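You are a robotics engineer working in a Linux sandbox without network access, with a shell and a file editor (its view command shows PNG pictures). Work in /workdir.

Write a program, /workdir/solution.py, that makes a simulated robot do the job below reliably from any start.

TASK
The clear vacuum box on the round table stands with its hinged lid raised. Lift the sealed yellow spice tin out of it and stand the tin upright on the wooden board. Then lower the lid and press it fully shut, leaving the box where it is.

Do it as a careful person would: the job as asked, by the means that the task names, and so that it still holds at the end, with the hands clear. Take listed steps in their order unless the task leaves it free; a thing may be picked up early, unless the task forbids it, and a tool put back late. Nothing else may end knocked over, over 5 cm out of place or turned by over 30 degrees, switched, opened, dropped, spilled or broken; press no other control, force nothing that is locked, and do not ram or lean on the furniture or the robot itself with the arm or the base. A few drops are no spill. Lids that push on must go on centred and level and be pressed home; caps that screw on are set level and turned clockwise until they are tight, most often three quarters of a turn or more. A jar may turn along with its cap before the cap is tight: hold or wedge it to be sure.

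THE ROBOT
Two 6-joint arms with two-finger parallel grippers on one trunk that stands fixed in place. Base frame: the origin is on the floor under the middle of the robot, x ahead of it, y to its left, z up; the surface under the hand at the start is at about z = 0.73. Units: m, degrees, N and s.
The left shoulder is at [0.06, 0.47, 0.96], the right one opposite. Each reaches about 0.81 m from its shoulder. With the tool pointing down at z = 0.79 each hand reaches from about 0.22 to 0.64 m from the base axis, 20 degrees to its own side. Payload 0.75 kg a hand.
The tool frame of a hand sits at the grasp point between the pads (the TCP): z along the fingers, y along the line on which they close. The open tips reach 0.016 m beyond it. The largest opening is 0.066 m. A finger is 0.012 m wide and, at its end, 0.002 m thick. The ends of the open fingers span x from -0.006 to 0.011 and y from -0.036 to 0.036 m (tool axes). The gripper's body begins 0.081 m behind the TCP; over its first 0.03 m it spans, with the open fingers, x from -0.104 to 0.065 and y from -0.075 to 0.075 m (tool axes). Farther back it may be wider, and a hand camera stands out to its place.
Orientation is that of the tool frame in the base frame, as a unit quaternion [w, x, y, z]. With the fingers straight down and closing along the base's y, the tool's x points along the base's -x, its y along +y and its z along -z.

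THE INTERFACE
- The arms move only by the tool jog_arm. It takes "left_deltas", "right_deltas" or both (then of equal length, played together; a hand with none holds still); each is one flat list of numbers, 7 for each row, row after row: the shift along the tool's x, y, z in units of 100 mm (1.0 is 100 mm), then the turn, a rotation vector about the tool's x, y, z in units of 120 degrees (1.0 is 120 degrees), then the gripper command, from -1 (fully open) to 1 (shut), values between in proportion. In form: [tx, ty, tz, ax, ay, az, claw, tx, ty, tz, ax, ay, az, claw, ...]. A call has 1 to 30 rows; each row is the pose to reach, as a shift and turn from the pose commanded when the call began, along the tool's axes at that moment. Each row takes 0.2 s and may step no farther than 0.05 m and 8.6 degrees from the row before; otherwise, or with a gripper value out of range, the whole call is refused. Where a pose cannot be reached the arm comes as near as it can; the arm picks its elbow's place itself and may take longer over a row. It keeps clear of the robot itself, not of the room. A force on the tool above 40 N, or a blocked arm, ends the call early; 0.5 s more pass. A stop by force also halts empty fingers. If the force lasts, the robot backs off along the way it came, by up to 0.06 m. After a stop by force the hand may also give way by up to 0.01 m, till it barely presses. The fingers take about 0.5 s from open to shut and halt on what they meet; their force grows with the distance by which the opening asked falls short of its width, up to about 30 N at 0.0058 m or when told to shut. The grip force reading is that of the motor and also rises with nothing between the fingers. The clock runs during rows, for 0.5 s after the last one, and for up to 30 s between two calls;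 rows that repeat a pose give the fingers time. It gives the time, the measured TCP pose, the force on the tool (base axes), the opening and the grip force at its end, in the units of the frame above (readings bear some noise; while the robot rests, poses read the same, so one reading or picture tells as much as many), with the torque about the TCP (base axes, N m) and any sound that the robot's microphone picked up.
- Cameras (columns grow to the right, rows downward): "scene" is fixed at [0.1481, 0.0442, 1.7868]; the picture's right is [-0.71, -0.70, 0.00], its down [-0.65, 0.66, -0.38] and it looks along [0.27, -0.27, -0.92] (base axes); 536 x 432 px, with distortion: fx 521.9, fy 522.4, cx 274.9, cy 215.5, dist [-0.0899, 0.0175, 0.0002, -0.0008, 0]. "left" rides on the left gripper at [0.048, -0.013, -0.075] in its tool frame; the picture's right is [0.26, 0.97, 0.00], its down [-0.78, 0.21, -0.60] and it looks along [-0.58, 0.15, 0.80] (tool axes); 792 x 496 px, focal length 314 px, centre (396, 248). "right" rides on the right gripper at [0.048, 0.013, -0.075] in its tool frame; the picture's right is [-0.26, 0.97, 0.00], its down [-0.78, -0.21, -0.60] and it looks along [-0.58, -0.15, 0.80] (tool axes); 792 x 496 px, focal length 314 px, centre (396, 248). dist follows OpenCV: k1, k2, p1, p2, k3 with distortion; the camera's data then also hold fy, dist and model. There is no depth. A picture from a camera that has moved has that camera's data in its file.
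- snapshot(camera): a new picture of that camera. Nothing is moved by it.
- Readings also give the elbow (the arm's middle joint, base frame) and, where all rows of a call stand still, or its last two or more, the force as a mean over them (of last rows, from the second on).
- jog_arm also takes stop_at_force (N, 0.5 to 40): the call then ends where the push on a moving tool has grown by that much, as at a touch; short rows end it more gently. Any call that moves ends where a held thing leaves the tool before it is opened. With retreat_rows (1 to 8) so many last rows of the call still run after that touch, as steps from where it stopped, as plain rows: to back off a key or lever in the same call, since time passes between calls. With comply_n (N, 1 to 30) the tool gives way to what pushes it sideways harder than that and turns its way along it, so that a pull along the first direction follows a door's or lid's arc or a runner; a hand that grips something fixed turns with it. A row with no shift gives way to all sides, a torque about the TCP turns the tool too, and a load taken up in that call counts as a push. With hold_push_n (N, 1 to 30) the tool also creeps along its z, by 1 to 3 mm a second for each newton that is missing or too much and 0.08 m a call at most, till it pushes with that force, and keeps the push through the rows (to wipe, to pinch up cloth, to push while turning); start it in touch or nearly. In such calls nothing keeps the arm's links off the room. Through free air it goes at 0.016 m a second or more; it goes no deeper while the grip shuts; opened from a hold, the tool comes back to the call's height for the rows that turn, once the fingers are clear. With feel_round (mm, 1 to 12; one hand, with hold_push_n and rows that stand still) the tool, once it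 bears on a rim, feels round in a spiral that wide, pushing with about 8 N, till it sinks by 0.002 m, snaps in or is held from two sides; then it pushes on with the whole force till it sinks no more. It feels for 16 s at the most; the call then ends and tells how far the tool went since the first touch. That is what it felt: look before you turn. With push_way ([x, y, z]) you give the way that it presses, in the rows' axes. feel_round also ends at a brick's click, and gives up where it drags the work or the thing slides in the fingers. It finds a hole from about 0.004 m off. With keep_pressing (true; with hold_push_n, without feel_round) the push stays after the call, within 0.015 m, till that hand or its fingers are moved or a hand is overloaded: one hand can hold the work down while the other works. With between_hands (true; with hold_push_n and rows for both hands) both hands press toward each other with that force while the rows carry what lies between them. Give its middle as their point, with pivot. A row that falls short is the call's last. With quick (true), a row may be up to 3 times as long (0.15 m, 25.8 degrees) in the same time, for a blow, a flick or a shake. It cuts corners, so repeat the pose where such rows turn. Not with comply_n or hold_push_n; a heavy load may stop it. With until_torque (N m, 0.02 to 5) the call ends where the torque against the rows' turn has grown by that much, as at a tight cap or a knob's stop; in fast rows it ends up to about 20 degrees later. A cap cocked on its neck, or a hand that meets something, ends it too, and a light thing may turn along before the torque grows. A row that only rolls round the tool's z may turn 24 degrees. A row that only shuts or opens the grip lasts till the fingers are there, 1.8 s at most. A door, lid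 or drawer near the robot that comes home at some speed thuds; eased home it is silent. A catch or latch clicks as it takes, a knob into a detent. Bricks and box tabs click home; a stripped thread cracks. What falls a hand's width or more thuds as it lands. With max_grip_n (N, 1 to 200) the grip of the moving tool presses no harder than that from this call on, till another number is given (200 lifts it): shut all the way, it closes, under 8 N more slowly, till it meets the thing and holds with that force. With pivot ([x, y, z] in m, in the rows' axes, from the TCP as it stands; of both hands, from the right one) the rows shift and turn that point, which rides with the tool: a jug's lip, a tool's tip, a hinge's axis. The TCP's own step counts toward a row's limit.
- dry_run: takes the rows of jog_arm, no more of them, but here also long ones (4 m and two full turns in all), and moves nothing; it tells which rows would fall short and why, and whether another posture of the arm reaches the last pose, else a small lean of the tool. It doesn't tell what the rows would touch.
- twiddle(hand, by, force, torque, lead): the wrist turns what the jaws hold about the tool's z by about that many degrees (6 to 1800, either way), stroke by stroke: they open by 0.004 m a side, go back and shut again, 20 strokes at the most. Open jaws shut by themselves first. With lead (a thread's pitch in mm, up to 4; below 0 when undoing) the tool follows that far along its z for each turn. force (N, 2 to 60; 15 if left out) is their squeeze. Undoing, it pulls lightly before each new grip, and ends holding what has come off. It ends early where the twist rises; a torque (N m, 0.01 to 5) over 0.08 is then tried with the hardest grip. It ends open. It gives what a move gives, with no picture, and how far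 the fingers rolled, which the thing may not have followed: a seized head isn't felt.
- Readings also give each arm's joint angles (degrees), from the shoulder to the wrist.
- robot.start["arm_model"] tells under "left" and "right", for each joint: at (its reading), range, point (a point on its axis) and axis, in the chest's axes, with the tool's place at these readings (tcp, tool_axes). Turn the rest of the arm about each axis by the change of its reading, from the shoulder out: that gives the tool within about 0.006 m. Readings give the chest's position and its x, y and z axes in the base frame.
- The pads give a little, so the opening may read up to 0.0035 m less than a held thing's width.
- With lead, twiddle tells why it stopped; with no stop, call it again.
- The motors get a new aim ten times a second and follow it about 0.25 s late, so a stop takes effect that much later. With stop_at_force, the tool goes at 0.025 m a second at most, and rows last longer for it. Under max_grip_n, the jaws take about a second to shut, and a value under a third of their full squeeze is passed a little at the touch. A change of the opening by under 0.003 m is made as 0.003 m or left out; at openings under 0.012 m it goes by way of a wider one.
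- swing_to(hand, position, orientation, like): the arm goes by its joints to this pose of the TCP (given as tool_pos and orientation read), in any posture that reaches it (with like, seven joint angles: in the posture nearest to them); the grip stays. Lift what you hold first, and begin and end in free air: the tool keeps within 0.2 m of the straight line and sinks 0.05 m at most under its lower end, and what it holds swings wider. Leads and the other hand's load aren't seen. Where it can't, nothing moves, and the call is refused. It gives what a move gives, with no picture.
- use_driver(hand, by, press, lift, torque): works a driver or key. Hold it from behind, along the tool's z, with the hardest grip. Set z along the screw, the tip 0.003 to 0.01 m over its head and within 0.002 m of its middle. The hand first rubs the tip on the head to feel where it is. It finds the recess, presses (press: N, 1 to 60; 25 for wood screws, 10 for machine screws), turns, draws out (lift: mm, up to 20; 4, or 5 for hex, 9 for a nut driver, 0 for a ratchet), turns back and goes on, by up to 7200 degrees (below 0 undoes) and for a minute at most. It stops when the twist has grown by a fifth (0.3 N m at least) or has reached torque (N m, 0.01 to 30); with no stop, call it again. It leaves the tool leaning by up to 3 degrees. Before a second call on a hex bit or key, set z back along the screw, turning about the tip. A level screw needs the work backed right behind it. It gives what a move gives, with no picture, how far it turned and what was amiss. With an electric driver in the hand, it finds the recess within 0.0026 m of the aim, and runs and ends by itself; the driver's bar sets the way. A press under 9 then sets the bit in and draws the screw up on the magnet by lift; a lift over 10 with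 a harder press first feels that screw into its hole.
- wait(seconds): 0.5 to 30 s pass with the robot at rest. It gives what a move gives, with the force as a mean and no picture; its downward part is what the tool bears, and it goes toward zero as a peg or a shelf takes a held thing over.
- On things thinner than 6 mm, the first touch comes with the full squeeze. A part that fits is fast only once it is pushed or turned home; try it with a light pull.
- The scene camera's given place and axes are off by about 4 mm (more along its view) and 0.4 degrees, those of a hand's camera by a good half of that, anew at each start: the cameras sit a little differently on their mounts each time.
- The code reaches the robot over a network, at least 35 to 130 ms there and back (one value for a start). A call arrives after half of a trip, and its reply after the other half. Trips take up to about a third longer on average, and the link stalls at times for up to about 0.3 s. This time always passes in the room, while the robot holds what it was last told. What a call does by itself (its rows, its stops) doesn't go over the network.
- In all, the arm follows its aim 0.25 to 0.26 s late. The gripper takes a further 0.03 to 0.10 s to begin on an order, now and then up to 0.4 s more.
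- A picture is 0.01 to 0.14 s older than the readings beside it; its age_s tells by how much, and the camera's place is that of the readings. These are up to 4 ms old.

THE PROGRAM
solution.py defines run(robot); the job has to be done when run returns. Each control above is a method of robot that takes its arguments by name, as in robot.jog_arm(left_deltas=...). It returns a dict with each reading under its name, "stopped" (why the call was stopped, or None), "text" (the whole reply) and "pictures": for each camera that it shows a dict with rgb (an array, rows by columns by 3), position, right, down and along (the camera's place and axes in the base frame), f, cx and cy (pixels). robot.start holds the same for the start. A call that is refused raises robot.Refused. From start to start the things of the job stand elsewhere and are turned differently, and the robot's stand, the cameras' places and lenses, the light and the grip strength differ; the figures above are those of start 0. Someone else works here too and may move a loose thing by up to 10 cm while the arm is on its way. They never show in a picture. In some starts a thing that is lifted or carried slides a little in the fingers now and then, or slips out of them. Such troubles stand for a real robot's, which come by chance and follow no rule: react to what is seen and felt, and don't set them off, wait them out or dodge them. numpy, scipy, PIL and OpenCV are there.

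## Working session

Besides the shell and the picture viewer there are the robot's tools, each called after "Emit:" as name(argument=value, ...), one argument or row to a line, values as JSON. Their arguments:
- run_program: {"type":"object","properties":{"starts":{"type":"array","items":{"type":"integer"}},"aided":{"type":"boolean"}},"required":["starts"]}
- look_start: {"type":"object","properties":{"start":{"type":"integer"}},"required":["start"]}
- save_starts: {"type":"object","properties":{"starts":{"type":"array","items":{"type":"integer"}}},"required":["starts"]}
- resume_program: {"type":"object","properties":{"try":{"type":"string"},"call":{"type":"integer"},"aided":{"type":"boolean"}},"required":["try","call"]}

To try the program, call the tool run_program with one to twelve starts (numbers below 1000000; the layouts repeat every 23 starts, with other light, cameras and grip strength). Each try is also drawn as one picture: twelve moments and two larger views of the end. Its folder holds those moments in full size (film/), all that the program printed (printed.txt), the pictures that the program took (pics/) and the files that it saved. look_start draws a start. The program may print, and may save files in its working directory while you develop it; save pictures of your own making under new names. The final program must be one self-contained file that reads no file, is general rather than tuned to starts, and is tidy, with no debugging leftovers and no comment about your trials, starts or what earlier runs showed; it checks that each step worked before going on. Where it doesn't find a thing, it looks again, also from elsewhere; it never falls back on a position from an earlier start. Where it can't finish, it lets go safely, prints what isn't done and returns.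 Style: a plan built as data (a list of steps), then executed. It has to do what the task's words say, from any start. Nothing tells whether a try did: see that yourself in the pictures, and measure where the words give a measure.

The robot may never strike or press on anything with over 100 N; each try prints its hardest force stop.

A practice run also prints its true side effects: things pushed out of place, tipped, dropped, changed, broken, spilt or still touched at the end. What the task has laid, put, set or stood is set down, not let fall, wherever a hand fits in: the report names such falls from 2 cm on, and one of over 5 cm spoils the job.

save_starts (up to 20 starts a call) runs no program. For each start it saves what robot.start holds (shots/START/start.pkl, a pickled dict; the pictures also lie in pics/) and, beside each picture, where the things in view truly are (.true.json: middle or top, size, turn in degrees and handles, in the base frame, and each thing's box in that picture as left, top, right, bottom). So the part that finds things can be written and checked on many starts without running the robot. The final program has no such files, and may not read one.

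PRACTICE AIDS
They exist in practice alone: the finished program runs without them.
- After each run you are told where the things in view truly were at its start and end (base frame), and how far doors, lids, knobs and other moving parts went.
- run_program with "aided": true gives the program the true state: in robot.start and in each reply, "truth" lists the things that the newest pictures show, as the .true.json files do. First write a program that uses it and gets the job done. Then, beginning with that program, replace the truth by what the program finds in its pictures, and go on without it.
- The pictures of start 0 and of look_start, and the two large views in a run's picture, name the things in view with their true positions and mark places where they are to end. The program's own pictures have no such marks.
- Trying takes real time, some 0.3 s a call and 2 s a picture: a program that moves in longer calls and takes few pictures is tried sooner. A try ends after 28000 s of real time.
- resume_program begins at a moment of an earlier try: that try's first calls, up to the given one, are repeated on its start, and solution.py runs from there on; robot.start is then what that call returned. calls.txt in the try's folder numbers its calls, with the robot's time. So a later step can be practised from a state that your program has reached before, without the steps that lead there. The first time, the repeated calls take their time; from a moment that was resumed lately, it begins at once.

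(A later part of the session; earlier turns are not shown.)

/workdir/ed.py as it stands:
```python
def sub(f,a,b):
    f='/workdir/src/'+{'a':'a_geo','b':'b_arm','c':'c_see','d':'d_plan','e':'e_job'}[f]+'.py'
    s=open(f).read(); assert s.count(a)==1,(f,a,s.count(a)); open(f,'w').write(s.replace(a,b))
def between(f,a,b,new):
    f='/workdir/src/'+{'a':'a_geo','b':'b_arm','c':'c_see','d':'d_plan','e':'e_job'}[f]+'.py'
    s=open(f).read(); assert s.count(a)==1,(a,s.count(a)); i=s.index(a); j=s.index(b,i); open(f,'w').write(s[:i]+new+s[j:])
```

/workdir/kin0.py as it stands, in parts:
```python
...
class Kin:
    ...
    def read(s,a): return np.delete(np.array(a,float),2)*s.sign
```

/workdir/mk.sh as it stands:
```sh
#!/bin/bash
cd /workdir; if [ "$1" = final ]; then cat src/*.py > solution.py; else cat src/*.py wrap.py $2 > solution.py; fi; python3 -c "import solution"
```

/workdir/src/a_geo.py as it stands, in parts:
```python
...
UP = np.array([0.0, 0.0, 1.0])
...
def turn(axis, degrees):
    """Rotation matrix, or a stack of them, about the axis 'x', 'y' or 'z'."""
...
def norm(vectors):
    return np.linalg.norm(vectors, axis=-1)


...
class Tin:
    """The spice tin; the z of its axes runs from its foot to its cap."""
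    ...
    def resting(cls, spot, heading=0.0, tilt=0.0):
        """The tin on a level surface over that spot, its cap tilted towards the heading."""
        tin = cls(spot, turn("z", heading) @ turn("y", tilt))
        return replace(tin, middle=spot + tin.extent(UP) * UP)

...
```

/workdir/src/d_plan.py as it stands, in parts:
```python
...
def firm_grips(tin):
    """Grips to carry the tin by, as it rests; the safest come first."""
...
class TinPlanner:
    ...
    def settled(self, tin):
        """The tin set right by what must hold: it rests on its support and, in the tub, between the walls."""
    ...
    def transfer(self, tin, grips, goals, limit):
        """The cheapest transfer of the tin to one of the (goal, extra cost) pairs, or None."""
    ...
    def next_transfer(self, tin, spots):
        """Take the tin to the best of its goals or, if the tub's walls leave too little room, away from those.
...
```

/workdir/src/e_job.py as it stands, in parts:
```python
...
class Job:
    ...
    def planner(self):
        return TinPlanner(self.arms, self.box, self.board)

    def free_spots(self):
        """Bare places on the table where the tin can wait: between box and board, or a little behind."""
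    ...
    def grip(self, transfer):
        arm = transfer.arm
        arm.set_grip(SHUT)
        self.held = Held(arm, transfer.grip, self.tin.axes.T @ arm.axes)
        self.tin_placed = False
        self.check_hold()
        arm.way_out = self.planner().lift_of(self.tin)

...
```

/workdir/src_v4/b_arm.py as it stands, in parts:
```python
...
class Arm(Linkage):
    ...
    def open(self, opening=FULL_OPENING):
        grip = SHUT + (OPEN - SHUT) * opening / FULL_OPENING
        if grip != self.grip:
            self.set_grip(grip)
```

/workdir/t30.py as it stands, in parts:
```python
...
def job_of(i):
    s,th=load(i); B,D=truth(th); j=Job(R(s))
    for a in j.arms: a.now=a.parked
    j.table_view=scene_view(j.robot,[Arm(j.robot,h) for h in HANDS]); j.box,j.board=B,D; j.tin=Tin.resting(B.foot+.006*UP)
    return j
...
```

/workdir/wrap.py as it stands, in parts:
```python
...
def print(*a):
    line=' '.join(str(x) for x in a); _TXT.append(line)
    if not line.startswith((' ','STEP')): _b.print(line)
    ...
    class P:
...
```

```bash
cd /workdir && cat src/d*.py
```

```text
# ---------------------------------------------------------------- planning

PAD = (0.003, 0, 0.004)             # the middle of the pads
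TIP = np.array([0.004, 0, 0.016])   # the end of the shut fingers
NARROW = 0.06                       # an opening for tight places
LOOK, HOVER, LIFT = 0.15, 0.065, 0.095
EXTRA_MOVE = 0.25                   # the cost of handling the tin once more
COST_LIMIT, HOPELESS = 6.0, 12.0


def posture_costs(arm, postures, clearance_of):
    """Cost of each run of postures (stations first): close shaves, strained joints, and earlier mishaps."""
    slack = arm.slack(postures).min(0)
    usable = (slack > 0) & (np.abs(np.diff(postures, axis=0)).max((0, -1), initial=0) < 50)
    clearance, postures = clearance_of(usable), postures[:, usable]
    stretch = np.exp((arm.LOW[2] - postures[..., 2].min(0)) / 10)
    mishaps = sum(np.exp(-(norm(postures - posture).min(0) / 20) ** 2) for posture in arm.shunned)
    costs = np.full(slack.shape, np.inf)
    costs[usable] = np.exp(-np.maximum(clearance, -0.05) / 0.005) + 500 * np.maximum(-clearance, 0) \
        + 0.25 * np.exp(-slack[usable] / 4) + 0.3 * stretch + 0.3 * mishaps
    return costs


def wrist_costs(postures):
    return 0.0001 * np.abs(postures[..., 3:]).sum(-1)


@dataclass(frozen=True)
class Grip:
    """Where the fingers go on the tin, and what that costs in safety."""
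    cost: float
    depth: float                    # below the cap
    lean: float = 0                 # sideways, against the tin's axis
    pad: tuple = PAD                # the point of the tool that goes on the tin's axis
    opening: float = FULL_OPENING   # on the way in
    aside: tuple = (0, 0, 0)        # fingertips that only lead the tin go that far beside its axis
    slope: float = 1                # the most that the line between the fingers may have

    def point(self, tin, axes):
        """Where the TCP is when a hand with these axes has the tin in this grip."""
        return tin.middle + (tin.HEIGHT / 2 - self.depth) * tin.axis + self.aside - axes @ self.pad


def firm_grips(tin):
    """Grips to carry the tin by, as it rests; the safest come first."""
    if tin.tilt < 30:
        grips = [Grip(cost + 0.012 * abs(lean), depth, lean) for lean in (0, 8, -8, 16, -16)
                 for depth, cost in ((0.03, 0), (0.022, 0.03), (0.012, 0.14), (0.003, 0.35))]
    else:
        grips = [Grip(cost + extra, depth, 0, (0.003, 0, z), opening)
                 for z, opening, extra in ((0.006, FULL_OPENING, 0), (0.012, NARROW, 0.15), (0.018, NARROW, 0.6))
                 for depth, cost in ((0.03, 0), (0.04, 0.03), (0.02, 0.05), (0.05, 0.1), (0.012, 0.2), (0.058, 0.25))]
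    return sorted(grips, key=lambda grip: grip.cost)


def light_grips(tin):
    """Grips with the very ends of the fingers, good enough to draw the tin away from the tub's walls."""
    ends = ((0.004, 0.014, 0), (0.004, 0.02, 0.15), (0.012, 0.012, 0.1), (-0.004, 0.012, 0.1))
    depths = (0.014,) if tin.tilt < 30 else (0.035, 0.014, 0.056)
    grips = [Grip(cost + 0.01 * abs(lean), depth, lean, (x, 0, z), NARROW)
             for (x, z, cost), depth, lean in product(ends, depths, (0, 12, -12))]
    return sorted(grips, key=lambda grip: grip.cost)


def rolling_grips(way):
    """Shut fingertips on the shoulder of the lying tin, to roll it that way."""
    aside = tuple(Tin.RADIUS * (0.91 * UP - 0.42 * way))
    return [Grip(cost + 0.002 * abs(lean), depth, lean, tuple(TIP), 0, aside)
            for depth, cost in ((0.035, 0), (0.02, 0.15), (0.05, 0.15)) for lean in (0, 25, -25, 50, -50)]


def turning_grips(sense):
    """Open fingertips on opposite shoulders of the lying tin, to turn it anticlockwise (1) or clockwise (-1)."""
    return [Grip(cost, Tin.HEIGHT / 2, -sense * skew, tuple(TIP), opening, (0, 0, height), 0.18)
            for skew, opening, height, cost in ((40, 0.06, 0.016, 0), (50, 0.058, 0.02, 0.1), (60, 0.056, 0.023, 0.25))]


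@dataclass
class Transfer:
    """One arm takes the tin from `start`, with that grip and those tool axes, and leaves it as `goal`."""
    arm: Arm
    grip: Grip
    axes: np.ndarray
    start: Tin
    goal: Tin
    cost: float


class TinPlanner:
    """Finds ways to take and leave the tin. A hold is the tool's axes in the tin's frame."""

    def __init__(self, arms, box, board):
        self.arms, self.box, self.board = arms, box, board
        self.blocks = [TABLE, PLATFORM, board.block(), *box.solids().values()]
        self.tables = {}

    @staticmethod
    @cache
    def holds(lean):
        """All holds with that lean, by tilt, roll and spin."""
        tilt, roll, spin = np.meshgrid(np.arange(0, 181, 4), [0, 180], np.arange(0, 360, 5), indexing="ij")
        return tool_axes(spin, tilt, roll, lean)

    def settled(self, tin):
        """The tin set right by what must hold: it rests on its support and, in the tub, between the walls."""
        box, middle = self.box, tin.middle
        support = Board.HEIGHT * (self.board.inset(middle) > 0)
        if box.holds(middle):
            support, level = Box.FLOOR, box.axes[:, :2]
            play = Box.HALF_INSIDE - tin.extent(level)
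            middle = box.foot + level @ np.clip((middle - box.foot) @ level, -play, play)
        return replace(tin, middle=np.r_[middle[:2], TABLE_Z + support + tin.extent(UP)])

    def lift_of(self, tin):
        """The shift that lifts the tin clear of the tub's rim, and away from the lid."""
        if not self.box.holds(tin.middle):
            return 0.08 * UP
        along, across, _ = (tin.middle - self.box.foot) @ self.box.axes
        return self.box.axes @ [min(-0.012 - along, 0), -0.15 * across, LIFT]

    def lookout(self):
        """The arm and the posture that give the steepest clear view into the tub."""
        axes, options = self.holds(0).reshape(-1, 3, 3), []
        for arm in self.arms:
            postures = arm.joints(self.box.foot + 0.05 * UP - LOOK * axes[..., 2], axes)
            room = arm.clearance(postures, hand_spheres(FULL_OPENING), self.blocks) - 0.025
            costs = posture_costs(arm, postures[None], room.__getitem__) + 1 + axes[..., 2, 2] + wrist_costs(postures)
            options.append((-costs.min(), arm, postures[costs.argmin()]))
        return best(options)[1:]

    def hold_costs(self, arm, grip, tin, holds):
        """Cost of taking or leaving the tin with each of the holds."""
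        near = [block for block in self.blocks if block.distance(tin.middle) < 0.35]
        axes = tin.axes @ holds
        point, hand = grip.point(tin, axes), hand_spheres(grip.opening)
        tips = np.r_[hand[:16], hand_spheres(min(grip.opening, 2 * tin.RADIUS))[:16]]   # before and after they shut
        fit = (axes[..., 2, 2] < -0.3) & (np.abs(axes[..., 2, 1]) <= grip.slope)
        fit[fit] = arm.slack(arm.joints(point[fit], axes[fit])) > 0
        for spheres, least in ((tips, -0.003), (hand, -0.008)):
            centres = point[fit, None] + spheres[:, :3] @ transposed(axes[fit])
            fit[fit] = gaps(centres, spheres[:, 3], near).min(-1) > least
        axes, point, back = axes[fit], point[fit], -axes[fit][..., 2]
        stations = [point + far * back for far in (LOOK, HOVER, 0.04, 0.02, 0)]
        stations += [point + share * self.lift_of(tin) for share in (0.2, 0.5, 1)]
        postures = np.array([arm.joints(station, axes) for station in stations])

        def clearance_of(usable):
            coming = arm.clearance(postures[:2, usable], hand_spheres(FULL_OPENING), near) - [[0.012], [0.003]]
            return np.min([*coming, *arm.clearance(postures[2:, usable], hand, near)], 0)

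        costs = np.full(fit.shape, np.inf)
        costs[fit] = posture_costs(arm, postures, clearance_of) + 0.12 * (1 - back[:, 2]) + wrist_costs(postures[4])
        return costs

    def table(self, arm, grip, tin):
        """The costs of all holds."""
        if (arm, grip, tin) not in self.tables:
            self.tables[arm, grip, tin] = np.float32(self.hold_costs(arm, grip, tin, self.holds(grip.lean)))
        return self.tables[arm, grip, tin]

    def transfer(self, tin, grips, goals, limit):
        """The cheapest transfer of the tin to one of the (goal, extra cost) pairs, or None."""
        cheapest = None
        for grip, arm, (goal, extra) in product(grips, self.arms, goals):
            if grip.cost + extra >= limit or norm(goal.middle - arm.shoulder) > 0.81:
                continue
            costs = self.table(arm, grip, tin) + grip.cost + extra
            if costs.min() < limit:
                leaving = self.table(arm, grip, goal)
                costs = costs + (leaving / 2 if self.box.holds(goal.middle) else leaving.min(-1, keepdims=True))
            if costs.min() < limit:
                limit, hold = costs.min(), self.holds(grip.lean).reshape(-1, 3, 3)[costs.argmin()]
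                cheapest = Transfer(arm, grip, tin.axes @ hold, tin, goal, limit)
        return cheapest

    def nudges(self, tin):
        """Ways to shift the tin within the tub: the grips for it, where the hand leads it, and where it ends."""
        lying, box = 30 < tin.tilt < 150, self.box
        for side, length in product((1, -1) if lying else (), (0.012, 0.025, 0.04, 0.055)):
            # A rolling tin goes half as far as the finger, and a long way takes more than one go.
            way = side * np.cross(tin.axis, UP) / norm(tin.axis[:2])
            led, end = (replace(tin, middle=tin.middle + far * way) for far in (min(2 * length, 0.05), length))
            if norm(self.settled(end).middle - end.middle) < 0.003:
                yield rolling_grips(way), led, end
        for sense, angle in product((1, -1) if lying else (), (25, 45, 65, 90)):
            led, end = (self.settled(replace(tin, axes=turn("z", sense * far) @ tin.axes))
                        for far in (min(angle, 40), angle))
            yield turning_grips(sense), led, end
        middle = np.r_[box.foot[:2], tin.middle[2]]
        places = ((middle + tin.middle) / 2, middle, middle + 0.015 * box.axes[:, 0])
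        for place, angle in product(places, (0, 30, -30, 60, -60) if lying else (0,)):
            end = self.settled(Tin(place, turn("z", angle) @ tin.axes))
            yield light_grips(tin), end, end

    def goals(self, spots, lying):
        """Places for the tin, with extra costs: on the board, or on a free spot from where it can go on."""
        along = turn("z", self.board.heading)[:, 0]
        final = [(Tin.resting(self.board.foot + Board.HEIGHT * UP + offset * along), 6 * abs(offset))
                 for offset in (0, 0.03, -0.03)]
        attitudes, stopovers = [(0, 0)] + [(heading, 90) for heading in range(0, 360, 45) if lying], []
        for spot, (heading, tilt) in product(spots, attitudes):
            stopover = Tin.resting(spot, heading, tilt)
            onward = self.transfer(stopover, firm_grips(stopover)[:1], final, 0.6)
            extra = EXTRA_MOVE + (onward.cost if onward else 0.6)
            stopovers.append((stopover, extra))
            stopovers += [(Tin.resting(spot, heading, aslant), extra + 0.4) for aslant in (65, 115) if tilt]
        return final + sorted(stopovers, key=lambda goal: goal[1])

    def next_transfer(self, tin, spots):
        """Take the tin to the best of its goals or, if the tub's walls leave too little room, away from those.

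        Returns None if there is no safe way.
        """
        tin, goals = self.settled(tin), self.goals(spots, tin.tilt > 30)
        chosen = self.transfer(tin, firm_grips(tin), goals, COST_LIMIT)
        limit = (chosen.cost if chosen else HOPELESS) - EXTRA_MOVE
        for grips, led, end in self.nudges(tin) if self.box.holds(tin.middle) else ():
            onward = self.transfer(end, firm_grips(end), goals, limit - EXTRA_MOVE)
            nudge = onward and self.transfer(tin, grips, [(led, 0)], min(limit - onward.cost, COST_LIMIT))
            if nudge:
                chosen, limit = nudge, nudge.cost + onward.cost
        return chosen

    def put(self, arm, grip, hold, goal):
        """Cost and tool axes of the best way to leave the held tin as the goal."""
        holds = turn("z", np.arange(0, 360, 3)) @ hold
        travel = norm(rotation_vector(goal.axes @ holds @ arm.axes.T))
        costs = self.hold_costs(arm, grip, goal, holds) + 0.0005 * travel
        return costs.min(), goal.axes @ holds[costs.argmin()]


TAB = (-0.157, 0, -0.002)                                   # places on the lid's outer face, in its frame
LID_SPOTS = (TAB, (-0.136, 0.055, 0), (-0.136, -0.065, 0))
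AJAR = 25


@dataclass
class LidPush:
    """One arm's way to turn the lid down to an angle, with its shut fingertips on a spot of it."""
    arm: Arm
    axes: np.ndarray
    spot: tuple
    angle: float

    def touching(self, box, angle):
        """Where the TCP is when the fingertips touch the spot, with the lid at that angle."""
        hinge, lid_axes = replace(box, lid_angle=angle).lid_frame()
        return hinge + lid_axes @ self.spot - self.axes @ TIP

    def lookout(self, box):
        """Where the TCP is when the hand's camera has the box in full view."""
        return box.foot + box.axes @ [0.01, 0, 0.09] - self.axes @ [-0.04, 0, 0.21]

    def way_in(self, box):
        """Over the lid's edge, and down behind it."""
        behind = self.touching(box, box.lid_angle) + 0.035 * box.lid_frame()[1][:, 2]
        return [behind + 0.055 * np.sin(np.radians(box.lid_angle)) * UP, behind]

    def costs(self, box, others):
        """Cost of the push for each of its stacked tool axes."""
        arm, spheres = self.arm, hand_spheres(0)
        angles = np.linspace(box.lid_angle, self.angle, 4)
        stations = [self.lookout(box), *self.way_in(box), *(self.touching(box, angle) for angle in angles)]
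        postures = np.array([arm.joints(station, self.axes) for station in [*stations, stations[-1] - 0.015 * UP]])

        def clearance_of(which):
            usable = postures[:, which]
            room = [arm.clearance(usable[0], hand_spheres(FULL_OPENING), box.parts().values()) - 0.015,
                    arm.clearance(usable[1:3], spheres, box.parts().values()).min(0),
                    arm.clearance(usable, spheres, [PLATFORM, *others]).min(0) - 0.01]
            for angle, posture in zip(angles, usable[3:]):
                parts = replace(box, lid_angle=angle).parts()
                room += [arm.clearance(posture, spheres, [parts["pump"], parts["key"], parts["gauge"]]),
                         arm.clearance(posture, spheres[spheres[:, 2] < -0.03], [parts["lid"], parts["tab"]]) + 0.005]
            return np.min(room, 0)

        hooking = np.maximum(self.axes[..., 2] @ box.lid_frame()[1][:, 2], 0)
        return posture_costs(arm, postures, clearance_of) + 0.6 * (1 + self.axes[..., 2, 2]) + 0.3 * hooking ** 2 \
            + wrist_costs(postures[3]) + 0.2 * abs(self.spot[1])


def plan_lid_push(arms, box, spots, angle, others):
    heading, tilt, roll = np.meshgrid(np.arange(0, 360, 10), np.arange(0, 61, 5), np.arange(0, 360, 30))
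    axes = tool_axes(heading.ravel(), tilt.ravel(), roll.ravel())
    options = []
    for arm, spot in product(arms, spots):
        costs = LidPush(arm, axes, spot, angle).costs(box, others)
        options.append((costs.min(), LidPush(arm, axes[costs.argmin()], spot, angle)))
    cost, push = min(options, key=lambda option: option[0])
    if cost > COST_LIMIT / 2:
        raise Trouble("no arm can get at the lid")
    return push


def plan_route(arm, target, spheres, blocks):
    """Postures from here to the target posture that keep clear, directly or by one detour."""
    ends = np.array([arm.now, target])
    at_ends = arm.gaps(ends, spheres, blocks)

    def legs(via):
        share = np.linspace(0, 1, 16)[1:, None]
        via = via[..., None, :]
        return np.concatenate([arm.now + share * (via - arm.now), via + share * (target - via)], -2)

    def shortfall(routes, widening):
        """Each block is to be kept as far off as at the ends, and the farther the farther from those."""
        away = norm(arm.pose(routes)[0][..., None, :] - arm.pose(ends)[0])
        wanted = np.minimum((at_ends + widening * away[..., None]).min(-2) - 0.003, 0.03)
        return np.maximum(wanted - arm.gaps(routes, spheres, blocks), 0).max((-2, -1))

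    direct = legs(ends.mean(0))
    if not shortfall(direct, 0.25):
        return direct
    random = np.random.default_rng(0)
    share, reach = random.uniform(0, 1, (2, 500, 1))
    vias = arm.now + share * (target - arm.now) + reach * random.normal(0, [14, 20, 20, 10, 15, 10], (500, 6))
    routes = legs(vias[arm.slack(vias) > 0])
    length = norm(np.diff(arm.pose(routes)[0], axis=1)).sum(-1) + 0.001 * norm(np.diff(routes, axis=1)).sum(-1)
    route = routes[np.argmin(length + 100 * shortfall(routes, 0.25))]
    if shortfall(route, 0) > 0.012:
        raise Trouble(f"no clear way for the {arm.hand} arm")
    return route
```

```bash
cd /workdir && cat src/e*.py; cat wrap.py; cat x_drop.py; cat lg.sh
```

```text
# ---------------------------------------------------------------- the steps

@dataclass
class Held:
    """The tin in a hand."""
    arm: Arm
    grip: Grip
    hold: np.ndarray

    def tin(self):
        tin = Tin(np.zeros(3), self.arm.axes @ self.hold.T)
        return replace(tin, middle=self.arm.position - self.grip.point(tin, self.arm.axes))


class Job:
    """What is known of the things, and the steps that act on them. A step that fails raises Trouble."""

    def __init__(self, robot):
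        self.robot = robot
        self.arms = [Arm(robot, hand) for hand in HANDS]
        self.box = self.board = self.tin = self.held = self.table_view = None
        self.surveyed = self.tin_seen = self.tin_fell = self.tin_placed = self.lid_latched = False

    def planner(self):
        return TinPlanner(self.arms, self.box, self.board)

    def free_spots(self):
        """Bare places on the table where the tin can wait: between box and board, or a little behind."""
        between = self.board.foot - self.box.foot
        behind = np.cross(between, UP) / norm(between)
        behind *= np.sign(behind @ self.box.foot)
        spots = [self.box.foot + share * between + depth * behind
                 for share in np.arange(0.3, 1, 0.05) for depth in np.arange(0, 0.15, 0.02)]
        view, chosen = self.table_view, []
        bare = np.float32(norm(np.moveaxis(view.tints[:2], 0, -1)) < 0.2)
        for spot in sorted(spots, key=lambda spot: norm(spot[:2] - [0.33, 0])):
            if (min(block.distance(spot + 0.03 * UP) for block in self.box.parts().values()) > 0.09
                    and self.board.inset(spot) < -0.05 and all(norm(spot - other) > 0.06 for other in chosen)
                    and view.sample(bare, view.project(spot + shifts(0.035, 0.005))).mean() > 0.95):
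                chosen.append(spot)
        return chosen[:3]

    # Moving about

    def travel(self, arm, posture):
        arm.withdraw()
        spheres, blocks = hand_spheres(arm.opening), [UNSEEN, PLATFORM]
        if self.box:
            blocks = [replace(TABLE, origin=0.02 * UP), PLATFORM, *self.box.solids().values()]
        if self.held and self.held.arm is arm:
            load = (self.held.tin().rims(0.008) - arm.position) @ arm.axes
            spheres = np.r_[spheres, np.c_[load, np.full(len(load), 0.01)]]
        elif self.tin:
            blocks.append(self.tin.block())
        arm.follow(plan_route(arm, posture, spheres, blocks))

    def park(self, arm):
        if np.abs(arm.now - arm.parked).max() > 5:
            self.travel(arm, arm.parked)

    # Looking

    def views(self):
        """Views of the table: the scene camera's, then those of each hand from near and from farther out."""
        yield self.table_view
        yield scene_view(self.robot, self.arms)
        for arm, other in (self.arms, self.arms[::-1]):
            self.park(other)
            arm.open()
            for x, tilt in ((0.27, -10), (0.42, 15)):
                self.travel(arm, arm.joints(np.array([x, -0.12 * arm.side, 1.07]), tool_axes(0, tilt)))
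                yield hand_view(arm)

    def search(self, finder, least):
        """What the finder finds in the first view that shows it well enough, or None."""
        return next((thing for rating, thing in map(finder, self.views()) if rating > least), None)

    def survey(self):
        """Find the box and the board, and the tin unless it is in the tub."""
        for arm in self.arms:
            arm.forget_shift()
        self.table_view = scene_view(self.robot, self.arms)
        box = self.search(lambda view: find_box(view, self.box.lid_angle if self.box else 90), 0.5)
        if not box:
            raise Trouble("the box is not to be seen")
        self.box = box
        self.lid_latched &= box.lid_angle < AJAR
        tin = self.tin and self.search(lambda view: search_tin(view, box, self.tin.middle), 0.62)
        if self.tin_placed and not tin:
            raise Trouble("the tin is not to be seen")
        self.tin_seen = bool(tin) and not box.holds(tin.middle)
        self.tin = tin if self.tin_seen else Tin.resting(box.foot + Box.FLOOR * UP)
        self.board = self.search(lambda view: find_board(view.without(self.tin)), 0.38)
        if not self.board:
            raise Trouble("the board is not to be seen")
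        inset = self.board.inset(self.tin.middle)
        standing = self.tin.tilt < 25 and inset > Tin.RADIUS - (0.012 if self.tin_placed else 0.006)
        self.tin_placed = standing and not self.tin_fell
        self.surveyed = True

    def blame(self, arm, message):
        """Give up a posture that did not work out, and have everything looked at anew."""
        arm.shunned.append(arm.now)
        self.surveyed = False
        raise Trouble(message)

    def register(self, arm, view):
        """Correct the view and the arm's readings by how the box appears."""
        rating, motion = register(view, self.box, arm.position, POSE_DOUBT)
        if rating < 0.42:
            self.blame(arm, "the box is not seen where it was")
        view.move(motion)
        arm.correct(motion)

    def sight_tin(self, arm, view):
        """Bring the tin's place up to date, also if it was moved or has fallen."""
        rating, tin = follow_tin(view, self.tin, 0.012)
        spot = self.box.foot if self.box.holds(self.tin.middle) else self.tin.middle
        rating, tin = best([(rating + 0.02, tin), find_tin(view, spot, 0.06)])
        if rating < 0.55:
            self.blame(arm, "the tin is not seen where it was")
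        self.tin, self.tin_seen = tin, True

    def look_from(self, arm, posture):
        self.travel(arm, posture)
        arm.open()
        view = hand_view(arm)
        if self.box.holds(self.tin.middle):
            self.register(arm, view)
        self.sight_tin(arm, view)

    # The tin

    def station(self, transfer, distance):
        """The pose that far back along the fingers from the grip, on the tin as it was last seen."""
        axes = swing(transfer.start.axis, self.tin.axis) @ transfer.axes
        return transfer.grip.point(self.tin, axes) - distance * axes[:, 2], axes

    def miss(self, transfer, distance):
        """The way to that station, in the tool's axes."""
        return (self.station(transfer, distance)[0] - transfer.arm.position) @ transfer.arm.axes

    def check_plan(self, transfer, play):
        """A tin that has moved by more than that play must still suit the planned grip."""
        planner = self.planner()
        tin = planner.settled(self.tin)
        hold = tin.axes.T @ self.station(transfer, 0)[1]
        cost = planner.hold_costs(transfer.arm, transfer.grip, tin, hold[None])[0]
        moved = norm(tin.middle - transfer.start.middle) > play
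        if tin.axis @ transfer.start.axis < 0.9 or moved and cost > 1.2 * transfer.cost + 0.2:
            raise Trouble("the tin is not as it was planned for")

    def look_at_tin(self, transfer):
        self.look_from(transfer.arm, transfer.arm.joints(*self.station(transfer, LOOK)))
        self.check_plan(transfer, 0.003)

    def line_up(self, transfer, distance, opening):
        """Go in along the fingers to that distance, and correct till they point at the tin."""
        arm = transfer.arm
        arm.open(opening)
        arm.way_out = (distance - HOVER - 0.015) * transfer.axes[:, 2]
        for tolerance in (0.002, 0.0025, 0.003, 0.004):
            arm.glide(*self.station(transfer, distance), 0.002)
            self.sight_tin(arm, hand_view(arm))
            self.check_plan(transfer, 0.008)
            if norm(self.miss(transfer, distance) * [0.5, 1, 0.5]) < tolerance:
                return
        self.blame(arm, "the fingers do not line up with the tin")

    def close_in(self, transfer):
        """Feel the way in, till the tin is between the fingers. A dim look through the tub's wall is not heeded."""
        arm = transfer.arm
        arm.way_out = -(HOVER + 0.015) * transfer.axes[:, 2]
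        for _ in range(2):
            blocked = arm.creep(*self.station(transfer, 0), arm.axes[:, 2], 0.008)
            rating, tin = follow_tin(hand_view(arm), self.tin, 0.012)
            if rating > 0.6 + 8 * norm(tin.middle - self.tin.middle):
                self.tin = tin
            if blocked or norm(self.miss(transfer, 0)) < 0.003:
                break
        if norm(self.miss(transfer, 0)) > 0.008:
            self.blame(arm, "the fingers do not get round the tin")

    def lead(self, transfer):
        """Set the fingertips lightly on the lying tin, and roll or turn it on the tub's floor."""
        arm, start, goal = transfer.arm, transfer.start, transfer.goal
        arm.open(transfer.grip.opening)
        arm.glide(*self.station(transfer, 0.02), 0.002)
        arm.way_out, self.surveyed = -(HOVER + 0.015) * transfer.axes[:, 2], False
        position, axes = self.station(transfer, 0)
        arm.creep(position - 0.004 * UP, axes, -UP, 0.006)
        arm.shunned.append(arm.now)
        if arm.position[2] > position[2] + 0.008:
            raise Trouble("the fingertips do not get down to the tin")
        middle, turning = self.tin.middle, swing(start.axis, goal.axis)
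        end = middle + goal.middle - start.middle + turning @ (position - middle)
        arm.follow(arm.line(end - 0.003 * UP, turning @ axes), 0.005, free=False)
        arm.way_out = self.planner().lift_of(goal)

    def grip(self, transfer):
        arm = transfer.arm
        arm.set_grip(SHUT)
        self.held = Held(arm, transfer.grip, self.tin.axes.T @ arm.axes)
        self.tin_placed = False
        self.check_hold()
        arm.way_out = self.planner().lift_of(self.tin)

    def holding(self):
        """Whether the fingers are as far apart as the tin is wide."""
        return self.held and abs(self.held.arm.opening - 2 * Tin.RADIUS + 0.002) < 0.006

    def check_hold(self):
        if not self.holding():
            raise Trouble("the tin is not in the fingers")

    def lift(self, arm):
        arm.withdraw()
        self.check_hold()

    def draw(self, arm, goal):
        """Raise the tin a little and bring it over its goal in the tub."""
        tin = self.held.tin()
        axes = swing(tin.axis, goal.axis) @ arm.axes
        end = self.held.grip.point(replace(goal, middle=np.r_[goal.middle[:2], tin.middle[2]]), axes)
        for position, axes in ((arm.position + 0.1 * (end - arm.position), arm.axes), (end, axes)):
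            arm.glide(position + 0.01 * UP, axes)
            self.check_hold()
        arm.way_out = self.planner().lift_of(goal)

    def carry(self, arm, goal):
        """Bring the tin to a little over its goal."""
        cost, axes = self.planner().put(arm, self.held.grip, self.held.hold, goal)
        if cost > COST_LIMIT:
            raise Trouble("the tin's place is out of reach")
        self.travel(arm, arm.joints(self.held.grip.point(goal, axes) + 0.08 * UP, axes))
        self.check_hold()

    def check_board(self):
        """Take note if the board is plainly no longer where it was."""
        view = scene_view(self.robot, self.arms).without(self.held.tin())
        rating, board = find_board(view)
        if rating > max(0.3, 2 * rate_board(view, self.board)) and 0.025 < norm(board.foot - self.board.foot) < 0.15:
            self.board = board
            raise Trouble("the board has moved")

    def descend(self, arm, goal):
        """Bring the tin to just over its goal."""
        arm.glide(arm.position + goal.middle - self.held.tin().middle + 0.024 * UP, arm.axes, 0.003)
        arm.way_out = 0.05 * UP
        self.check_hold()

    def lower(self, arm):
        """Go down in small steps till the tin bears the arm."""
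        depth = self.held.tin().rims()[:, 2].min() - TABLE_Z + 0.025
        if not arm.creep(arm.position - depth * UP, arm.axes, -UP, 0.004):
            raise Trouble("the tin meets nothing to stand on")
        self.check_hold()

    def release(self, arm, goal):
        """Open the fingers and draw them back; the survey that follows checks how the tin rests."""
        held, self.held, self.surveyed = self.held, None, False
        self.tin, self.tin_fell = replace(goal, middle=held.tin().middle), False
        arm.way_out = -HOVER * arm.axes[:, 2]
        arm.open(held.grip.opening)
        arm.withdraw()

    def recover(self):
        """After trouble: if the tin has left the fingers, open them and have it looked for."""
        if self.held and not self.holding():
            held, self.held, self.surveyed = self.held, None, False
            self.tin, self.tin_fell = held.tin(), True
            held.arm.way_out = max(TABLE_Z + 0.16 - held.arm.position[2], 0.01) * UP
            held.arm.open(held.grip.opening)

    # The lid

    def sight_lid(self, push):
        arm, expected = push.arm, self.box.lid_angle
        self.travel(arm, arm.joints(push.lookout(self.box), push.axes))
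        arm.open()
        view = hand_view(arm)
        box = self.box
        self.box = replace(box, lid_angle=read_lid(view, box, arm.position))
        self.register(arm, view)
        if abs(self.box.lid_angle - expected) > 12:
            raise Trouble("the lid is not as it was planned for")

    def push_lid(self, push):
        """Get the shut fingertips behind the lid and lead it down along its arc, but not yet onto its catch."""
        arm, axes = push.arm, push.axes
        arm.set_grip(SHUT)
        over, behind = push.way_in(self.box)
        self.travel(arm, arm.joints(over, axes))
        arm.way_out, arm.heard_click = 0.05 * UP, False
        arm.glide(behind, axes, 0.003)
        last = max(push.angle, 6)
        arc = [push.touching(self.box, angle) for angle in np.linspace(max(self.box.lid_angle, last), last, 16)]
        self.box = replace(self.box, lid_angle=last)
        arm.follow(arm.joints(np.array(arc), axes), 0.01, free=False)

    def press_lid(self, push):
        """Press ever harder till the catch clicks."""
        arm, home = push.arm, push.touching(self.box, 0)
        for depth in np.arange(-0.008, 0.056, 0.004):
            try:
                arm.press(home - depth * UP, push.axes)
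            except Stopped:
                break
            if arm.heard_click:
                break
        self.box = replace(self.box, lid_angle=0)
        self.lid_latched, self.surveyed = arm.heard_click, False
        if not self.lid_latched:
            self.blame(arm, "the lid's catch has not clicked")


# ---------------------------------------------------------------- the plan

MOST_PLANS = 120


def parking(job, but=None):
    return [(f"park the {arm.hand} arm", job.park, arm) for arm in job.arms if arm is not but]


def putting(job, arm, goal):
    if job.box.holds(goal.middle):
        plan = [("draw the tin away from the tub's walls", job.draw, arm, goal)]
    else:
        plan = [("lift the tin", job.lift, arm),
                ("carry the tin", job.carry, arm, goal),
                ("check the board", job.check_board),
                ("bring the tin down", job.descend, arm, goal)]
    return plan + [("set the tin down", job.lower, arm), ("let go of the tin", job.release, arm, goal)]


def tub_plan(job):
    arm, posture = job.planner().lookout()
    return parking(job, but=arm) + [("look into the tub", job.look_from, arm, posture)]


def tin_plan(job):
    transfer = job.planner().next_transfer(job.tin, job.free_spots())
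    if not transfer:
        job.surveyed = False
        raise Trouble("no arm can get a safe grip on the tin")
    plan = parking(job, but=transfer.arm) + [("look at the tin", job.look_at_tin, transfer),
                                             ("hover over the tin", job.line_up, transfer, HOVER, FULL_OPENING)]
    if any(transfer.grip.aside):
        return plan + [("lead the tin to where it can be gripped", job.lead, transfer)]
    return plan + [("line up with the tin", job.line_up, transfer, 0.035, transfer.grip.opening),
                   ("close in on the tin", job.close_in, transfer),
                   ("grip the tin", job.grip, transfer),
                   *putting(job, transfer.arm, transfer.goal)]


def held_plan(job):
    """Put the held tin on the board or, if that is out of reach, on a free spot."""
    planner, held = job.planner(), job.held
    _, goal = best((-planner.put(held.arm, held.grip, held.hold, goal)[0] - extra, goal)
                   for goal, extra in planner.goals(job.free_spots(), lying=True))
    return putting(job, held.arm, goal)


def lid_plan(job):
    plan, box, others = [], job.box, [job.tin.block()]
    if box.lid_angle > AJAR + 15:
        push = plan_lid_push(job.arms, box, LID_SPOTS, AJAR, others)
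        plan += parking(job, but=push.arm)
        plan += [("look at the lid", job.sight_lid, push), ("swing the lid down", job.push_lid, push)]
        box = replace(box, lid_angle=AJAR)
    push = plan_lid_push(job.arms, box, [TAB], 0, others)
    plan += parking(job, but=push.arm)
    return plan + [("look at the lid", job.sight_lid, push),
                   ("lower the lid", job.push_lid, push),
                   ("press the lid home", job.press_lid, push)]


def build_plan(job):
    """The next steps, as far as they can be planned from what is known: (name, action, arguments...)."""
    if job.held:
        return held_plan(job)
    if not job.surveyed:
        return parking(job) + [("survey the table", job.survey)]
    if not job.tin_seen:
        return tub_plan(job)
    if not job.tin_placed:
        return tin_plan(job)
    if not job.lid_latched:
        return lid_plan(job)
    return []


def wind_up_plan(job):
    """Leave things safe when the job cannot be finished."""
    plan = []
    if job.held:
        plan += [("set the tin down", job.lower, job.held.arm),
                 ("let go of the tin", job.release, job.held.arm, job.held.tin())]
    return plan + parking(job)


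def execute(plan):
    for name, action, *arguments in plan:
        try:
            action(*arguments)
        except Trouble as trouble:
            raise Trouble(f"{name}: {trouble}") from trouble


def run(robot):
    job = Job(robot)
    for arm in job.arms:
        arm.anchor()
    for _ in range(MOST_PLANS):
        try:
            job.recover()
            plan = build_plan(job)
            if not plan:
                print("The tin stands on the board and the lid is shut.")
                return
            execute(plan)
        except (Trouble, robot.Refused) as trouble:
            print(f"Planning anew after: {trouble}")
    for step in wind_up_plan(job):
        try:
            execute([step])
        except (Trouble, robot.Refused) as trouble:
            print(f"Could not {trouble}")
    for done, what in ((job.tin_placed, "the tin does not stand on the board"), (job.lid_latched, "the lid is not shut")):
        if not done:
            print(f"Not done: {what}.")


# ======== development wrapper
import pickle, time as _time, traceback
np.set_printoptions(precision=4,suppress=True,linewidth=200)
import builtins as _b
_TXT=[]
def print(*a):
    line=' '.join(str(x) for x in a); _TXT.append(line)
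    if not line.startswith((' ','STEP')): _b.print(line)
_LOG=[]; _S={'step':'start','truth':{},'n':0}
def _mm(x): return np.round(np.asarray(x)*1000,1).tolist()
def _truth(r):
    if r.get('truth'):
        for t in r['truth']: _S['truth'][t['name']]=t
_send=Arm.send
def send(self,aims):
    try: _send(self,aims)
    except Stopped as e:
        print('   STOPPED',e); raise
    finally:
        r=self.reply; h=[l for l in r['text'].split('\n') if l.startswith('heard')]
        print(f"    t={r['clock']:.1f} {self.hand} at {_mm(self.position)} F {self.force.round().tolist()} o {self.opening*1000:.1f} g {r[self.hand+'_gripper_force']} slack {self.slack(self.now):.0f}",*h)
        for t in r.get('truth') or []:
            if t['name']=='vacuum box lid':
                now=np.r_[t['pivot'][:2],t['now']/3000,np.array(t['axis'][:2])/20]
                if 'lid' in _S and np.abs(now-_S['lid']).max()>0.0019: print('   BOX',t['pivot'],t['now'],t['axis'])
                if 'lid' not in _S or np.abs(now-_S['lid']).max()>0.0019: _S['lid']=now
Arm.send=send
_press=Arm.press
def press(self,p,a):
    _press(self,p,a); print(f'      lag {_mm(self.position-p)}')
Arm.press=press
_hv=hand_view
def hand_view(arm):
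    v=_hv(arm); r=_S['snap']; _truth(r); _S['n']+=1; job=_S['job']
    _LOG.append(dict(n=_S['n'],step=_S['step'],cam=arm.hand,pic=r['pictures'][arm.hand],truth=r.get('truth'),pose=(arm.position-arm.shift,arm.twist.T@arm.axes),opening=arm.opening,shift=arm.shift,twist=arm.twist,mount=arm.mount_error,
        box=job.box and dict(job.box.__dict__),board=job.board and dict(job.board.__dict__),tin=(job.held.tin() if job.held else job.tin) and dict((job.held.tin() if job.held else job.tin).__dict__),held=bool(job.held)))
    t=[t for t in r.get('truth') or [] if t['name']=='spice tin']
    print(f"   view {_S['n']} mount {arm.mount_rating:.2f} {_mm(arm.mount_error)}",*[(x['centre'],x['tilt']) for x in t]); return v
_sv=scene_view
def scene_view(robot,arms):
    v=_sv(robot,arms); r=_S['snap']; _truth(r); _S['n']+=1
    _LOG.append(dict(n=_S['n'],step=_S['step'],cam='scene',pic=r['pictures']['scene'],truth=r.get('truth'),open=v.open>.5))
    t=[t for t in r.get('truth') or [] if t['name']=='spice tin']
    print(f"   scene {_S['n']}",*[(x['centre'],x['tilt']) for x in t]); return v
def _wrap(name,fmt):
    f=globals()[name]
    def g(*a,**k):
        t=_time.time(); r=f(*a,**k); print(f'   {name}:',fmt(r,*a),f'({_time.time()-t:.1f}s)'); return r
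    globals()[name]=g
def _thing(r,*a):
    x=r[1]
    if x is None: return 'none'
    if isinstance(x,Tin): return f'{r[0]:.2f} {_mm(x.middle)} {x.axes[:,2].round(2).tolist()}'
    return f'{r[0]:.2f} {_mm(x.foot[:2])} {x.heading:.1f}'
for _n in ('find_box','find_board','search_tin'):
    if _n in globals(): _wrap(_n,_thing)
_wrap('register',lambda r,v,b,p,d:f'{b.lid_angle} {r[0]:.2f} shift {_mm(r[1].point(p)-p)} turn {rotation_vector(r[1].axes).round(1).tolist()}')
_wrap('read_lid',lambda r,*a:f"{r} true {_S['truth'].get('vacuum box lid',{}).get('now')}")
def _d(A):
    z=A[:,2]; return f"hd {(np.degrees(np.arctan2(z[1],z[0]))-_S['job'].box.heading+180)%360-180:.0f} tilt {np.degrees(np.arccos(-z[2])):.0f} lean {np.degrees(np.arcsin(A[2,1])):.0f} xz {A[2,0]:.2f}"
_tr=TinPlanner.next_transfer
def next_transfer(self,tin,spots):
    t=_time.time(); print(f'   planning for tin in box frame {_mm((tin.middle-self.box.foot)@self.box.axes)} axis {(tin.axis@self.box.axes).round(2)}, {len(spots)} spots'); x=_tr(self,tin,spots)
    print('   transfer',x and (x.arm.hand,x.grip.depth,x.grip.pad[::2],x.grip.opening,round(float(x.cost),2),_d(x.axes),_mm(x.goal.middle),(x.goal.axis@self.box.axes).round(1).tolist()),f'({_time.time()-t:.1f}s)'); return x
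TinPlanner.next_transfer=next_transfer
_bs=best
_st=Job.sight_tin
def sight_tin(self,arm,view):
    global best
    top=[]
    def spy(r,c=None):
        x=_bs(r,c); top.append(x); return x
    best=spy
    try: _st(self,arm,view)
    finally:
        best=_bs; print('   tin',_thing(top[-1]))
Job.sight_tin=sight_tin
_ft=follow_tin
def follow_tin(view,tin,reach):
    r=_ft(view,tin,reach)
    if _S['step'].startswith('close'): print('   follow',_thing(r))
    return r
_wrap('rate_board',lambda r,*a:f'{r:.2f}') if 0 else None
_wrap('plan_lid_push',lambda r,*a:f'{r.arm.hand} {r.spot} {_d(r.axes)}')
_wrap('plan_route',lambda r,arm,*a:f'{norm(np.diff(arm.pose(r)[0],axis=0)).sum():.2f} m, joints {np.abs(np.diff(r,axis=0)).sum(0).round()}, z {arm.pose(r)[0][:,2].min():.3f}..{arm.pose(r)[0][:,2].max():.3f}')
_miss=Job.miss
def miss(self,t,d):
    m=_miss(self,t,d); print(f'      miss at {d}: {_mm(m)}'); return m
Job.miss=miss
_execute=execute
def execute(plan):
    for s in plan:
        _S['step']=s[0]; print('STEP',s[0]); _execute([s])
_init=Job.__init__
def init(self,robot): _init(self,robot); _S['job']=self
Job.__init__=init
_run=run
def run(robot):
    class P:
        def __getattr__(s,k): return getattr(robot,k)
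        def snapshot(s,camera): _S['snap']=robot.snapshot(camera=camera); return _S['snap']
    try: _run(P())
    except Exception: print(traceback.format_exc())
    open('log.txt','w').write('\n'.join(_TXT)+'\n')
    pickle.dump(_LOG,open('data.pkl','wb'))

# ======== development only: topple the tin once
_lift=Job.lift
def lift(self,arm):
    _lift(self,arm)
    if _S.get('dropped'): return
    _S['dropped']=True
    rng=np.random.default_rng(int(abs(self.box.foot[0])*1e6))
    h=self.held; P=self.planner()
    if WHERE=='tub': spot=self.box.foot+self.box.axes@[-0.012,rng.uniform(-.03,.03),0]; z=.73+.076+.055
    else: spot=self.box.foot+rng.uniform(.55,.9)*(self.board.foot-self.box.foot)+[.02,-.01,0]; z=.73+.09
    load=(h.tin().rims(0.008)-arm.position)@arm.axes; sph=np.r_[hand_spheres(.066),np.c_[load,np.full(len(load),.01)]]
    opts=[]
    for hd in range(0,360,15):
        for sp in range(0,360,10):
            g=Tin(np.r_[spot[:2],z],turn('z',hd)@turn('y',TILT)@turn('z',sp)); ax=g.axes@h.hold; q=arm.joints(h.grip.point(g,ax),ax)
            if arm.slack(q)>8 and ax[2,2]<-.3 and np.abs(q-arm.now).max()<90 and arm.clearance(np.linspace(arm.now,q,8)[3:],sph,P.blocks).min()>.012: opts.append(q)
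    if not opts: _b.print('no DEV drop'); return
    q=opts[rng.integers(len(opts))]
    _S['step']='dev drop'; print('STEP dev drop')
    self.travel(arm,q); arm.open(); self.robot.wait(seconds=1.5)
    raise Trouble('DEV drop')
Job.lift=lift
#!/bin/bash
cut -c1-200 /workdir/runs/$1/log.txt | grep -v '^    t=\|lag\|plan_route\|STEP park' | sed 's/mount [^(]*//; s/; the commanded.*//'
```

```bash
cd /workdir && cat t52.py && cat t30.py | head -40 && ./mk.sh dev && awk 'length>120{print FILENAME": "FNR}' src/*.py
```

```text
exec(open('t30.py').read().split("if __name__")[0])
for i in range(23):
    j=job_of(i); P=j.planner(); tin=P.settled(j.tin); along=turn('z',j.board.heading)[:,0]; o=[]
    for off in (0,.02,-.02,.035,-.035):
        t=P.transfer(tin,firm_grips(tin),[(Tin.resting(j.board.foot+.012*UP+off*along),0)],6)
        o.append(f'{t.arm.hand[0]}{t.grip.depth} {t.cost:.2f}' if t else '   -   ')
    t=P.next_transfer(tin,j.free_spots())
    print(i,o,'|',t.arm.hand,f'{t.cost:.2f} {norm((t.goal.middle-j.board.foot)[:2]):.3f}',flush=True)
exec(open('env.py').read())
def desc(A,B): 
    z=A[:,2]; return f'hd {(np.degrees(np.arctan2(z[1],z[0]))-B.heading+180)%360-180:.0f} tilt {np.degrees(np.arccos(-z[2])):.0f} lean {np.degrees(np.arcsin(A[2,1])):.0f} xz {A[2,0]:.2f}'
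class R(FakeRobot):
    def snapshot(s,camera): return s.start
def job_of(i):
    s,th=load(i); B,D=truth(th); j=Job(R(s))
    for a in j.arms: a.now=a.parked
    j.table_view=scene_view(j.robot,[Arm(j.robot,h) for h in HANDS]); j.box,j.board=B,D; j.tin=Tin.resting(B.foot+.006*UP)
    return j
if __name__=='__main__':
  for i in range(23):
    j=job_of(i); B,D,arms=j.box,j.board,j.arms; t=time.time()
    sp=j.free_spots()
    T=j.planner().transfers(j.tin,sp); t1=time.time()
    print(i,B.foot[:2],len(sp),[(x.arm.hand,x.grip.depth,round(float(x.cost),2),desc(x.axes,B)) for x in T],f'{t1-t:.1f}s')
    o=[Tin.resting(D.foot+.012*UP).block()]; print('    ',end=' ')
    for b,sp,an in ((B,LID_SPOTS,AJAR),(replace(B,lid_angle=AJAR),[TAB],0)):
        L=plan_lid_push(arms,b,sp,an,o)
        print('|',L.arm.hand,L.spot,f'{replace(L,axes=L.axes[None]).costs(b,o)[0]:.2f}',desc(L.axes,B),end=' ')
    print(f'{time.time()-t1:.1f}s')
src/e_job.py: 432
```

```bash
cd /workdir && python3 - <<'E'
exec(open('ed.py').read()) if False else None
s=open('src/e_job.py').read()
old='''    for done, what in ((job.tin_placed, "the tin does not stand on the board"), (job.lid_latched, "the lid is not shut")):
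        if not done:
            print(f"Not done: {what}.")
'''
new='''    if not job.tin_placed:
        print("Not done: the tin does not stand on the board.")
    if not job.lid_latched:
        print("Not done: the lid is not shut.")
'''
assert old in s
open('src/e_job.py','w').write(s.replace(old,new))
E
./mk.sh dev; cat > t55.py <<'E'
exec(open('t30.py').read().split("if __name__")[0])
import sys
for i in map(int,sys.argv[1:]):
    j=job_of(i); P=j.planner(); tin=P.settled(j.tin); along=turn('z',j.board.heading)[:,0]; o=[]
    for off in (0,.02,-.02,.03,-.03,.04,-.04):
        t=P.transfer(tin,firm_grips(tin),[(Tin.resting(j.board.foot+.012*UP+off*along),0)],6)
        o.append(f'{t.arm.hand[0]}{t.grip.depth} {t.cost:.2f}' if t else '   -   ')
    t0=time.time(); P=j.planner();t=P.next_transfer(tin,j.free_spots())
    print(i,o,'|',t.arm.hand,f'{t.cost:.2f} {norm((t.goal.middle-j.board.foot)[:2]):.3f} {time.time()-t0:.1f}s',flush=True)
E
python3 t55.py 19 0 5
```

```text
19 ['r0.003 0.76', 'l0.012 0.56', 'r0.003 0.76', 'l0.022 0.45', 'r0.003 0.76', 'l0.022 0.32', 'r0.003 0.76'] | left 0.48 0.134 2.7s
0 ['r0.012 0.43', 'r0.012 0.43', 'r0.012 0.43', 'r0.012 0.43', 'r0.012 0.43', 'r0.012 0.43', 'r0.012 0.43'] | right 0.43 0.000 2.4s
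5 ['l0.012 0.57', 'l0.012 0.60', 'l0.012 0.56', 'l0.012 0.64', 'l0.012 0.55', 'l0.012 0.74', 'l0.012 0.55'] | left 0.57 0.000 2.6s
```

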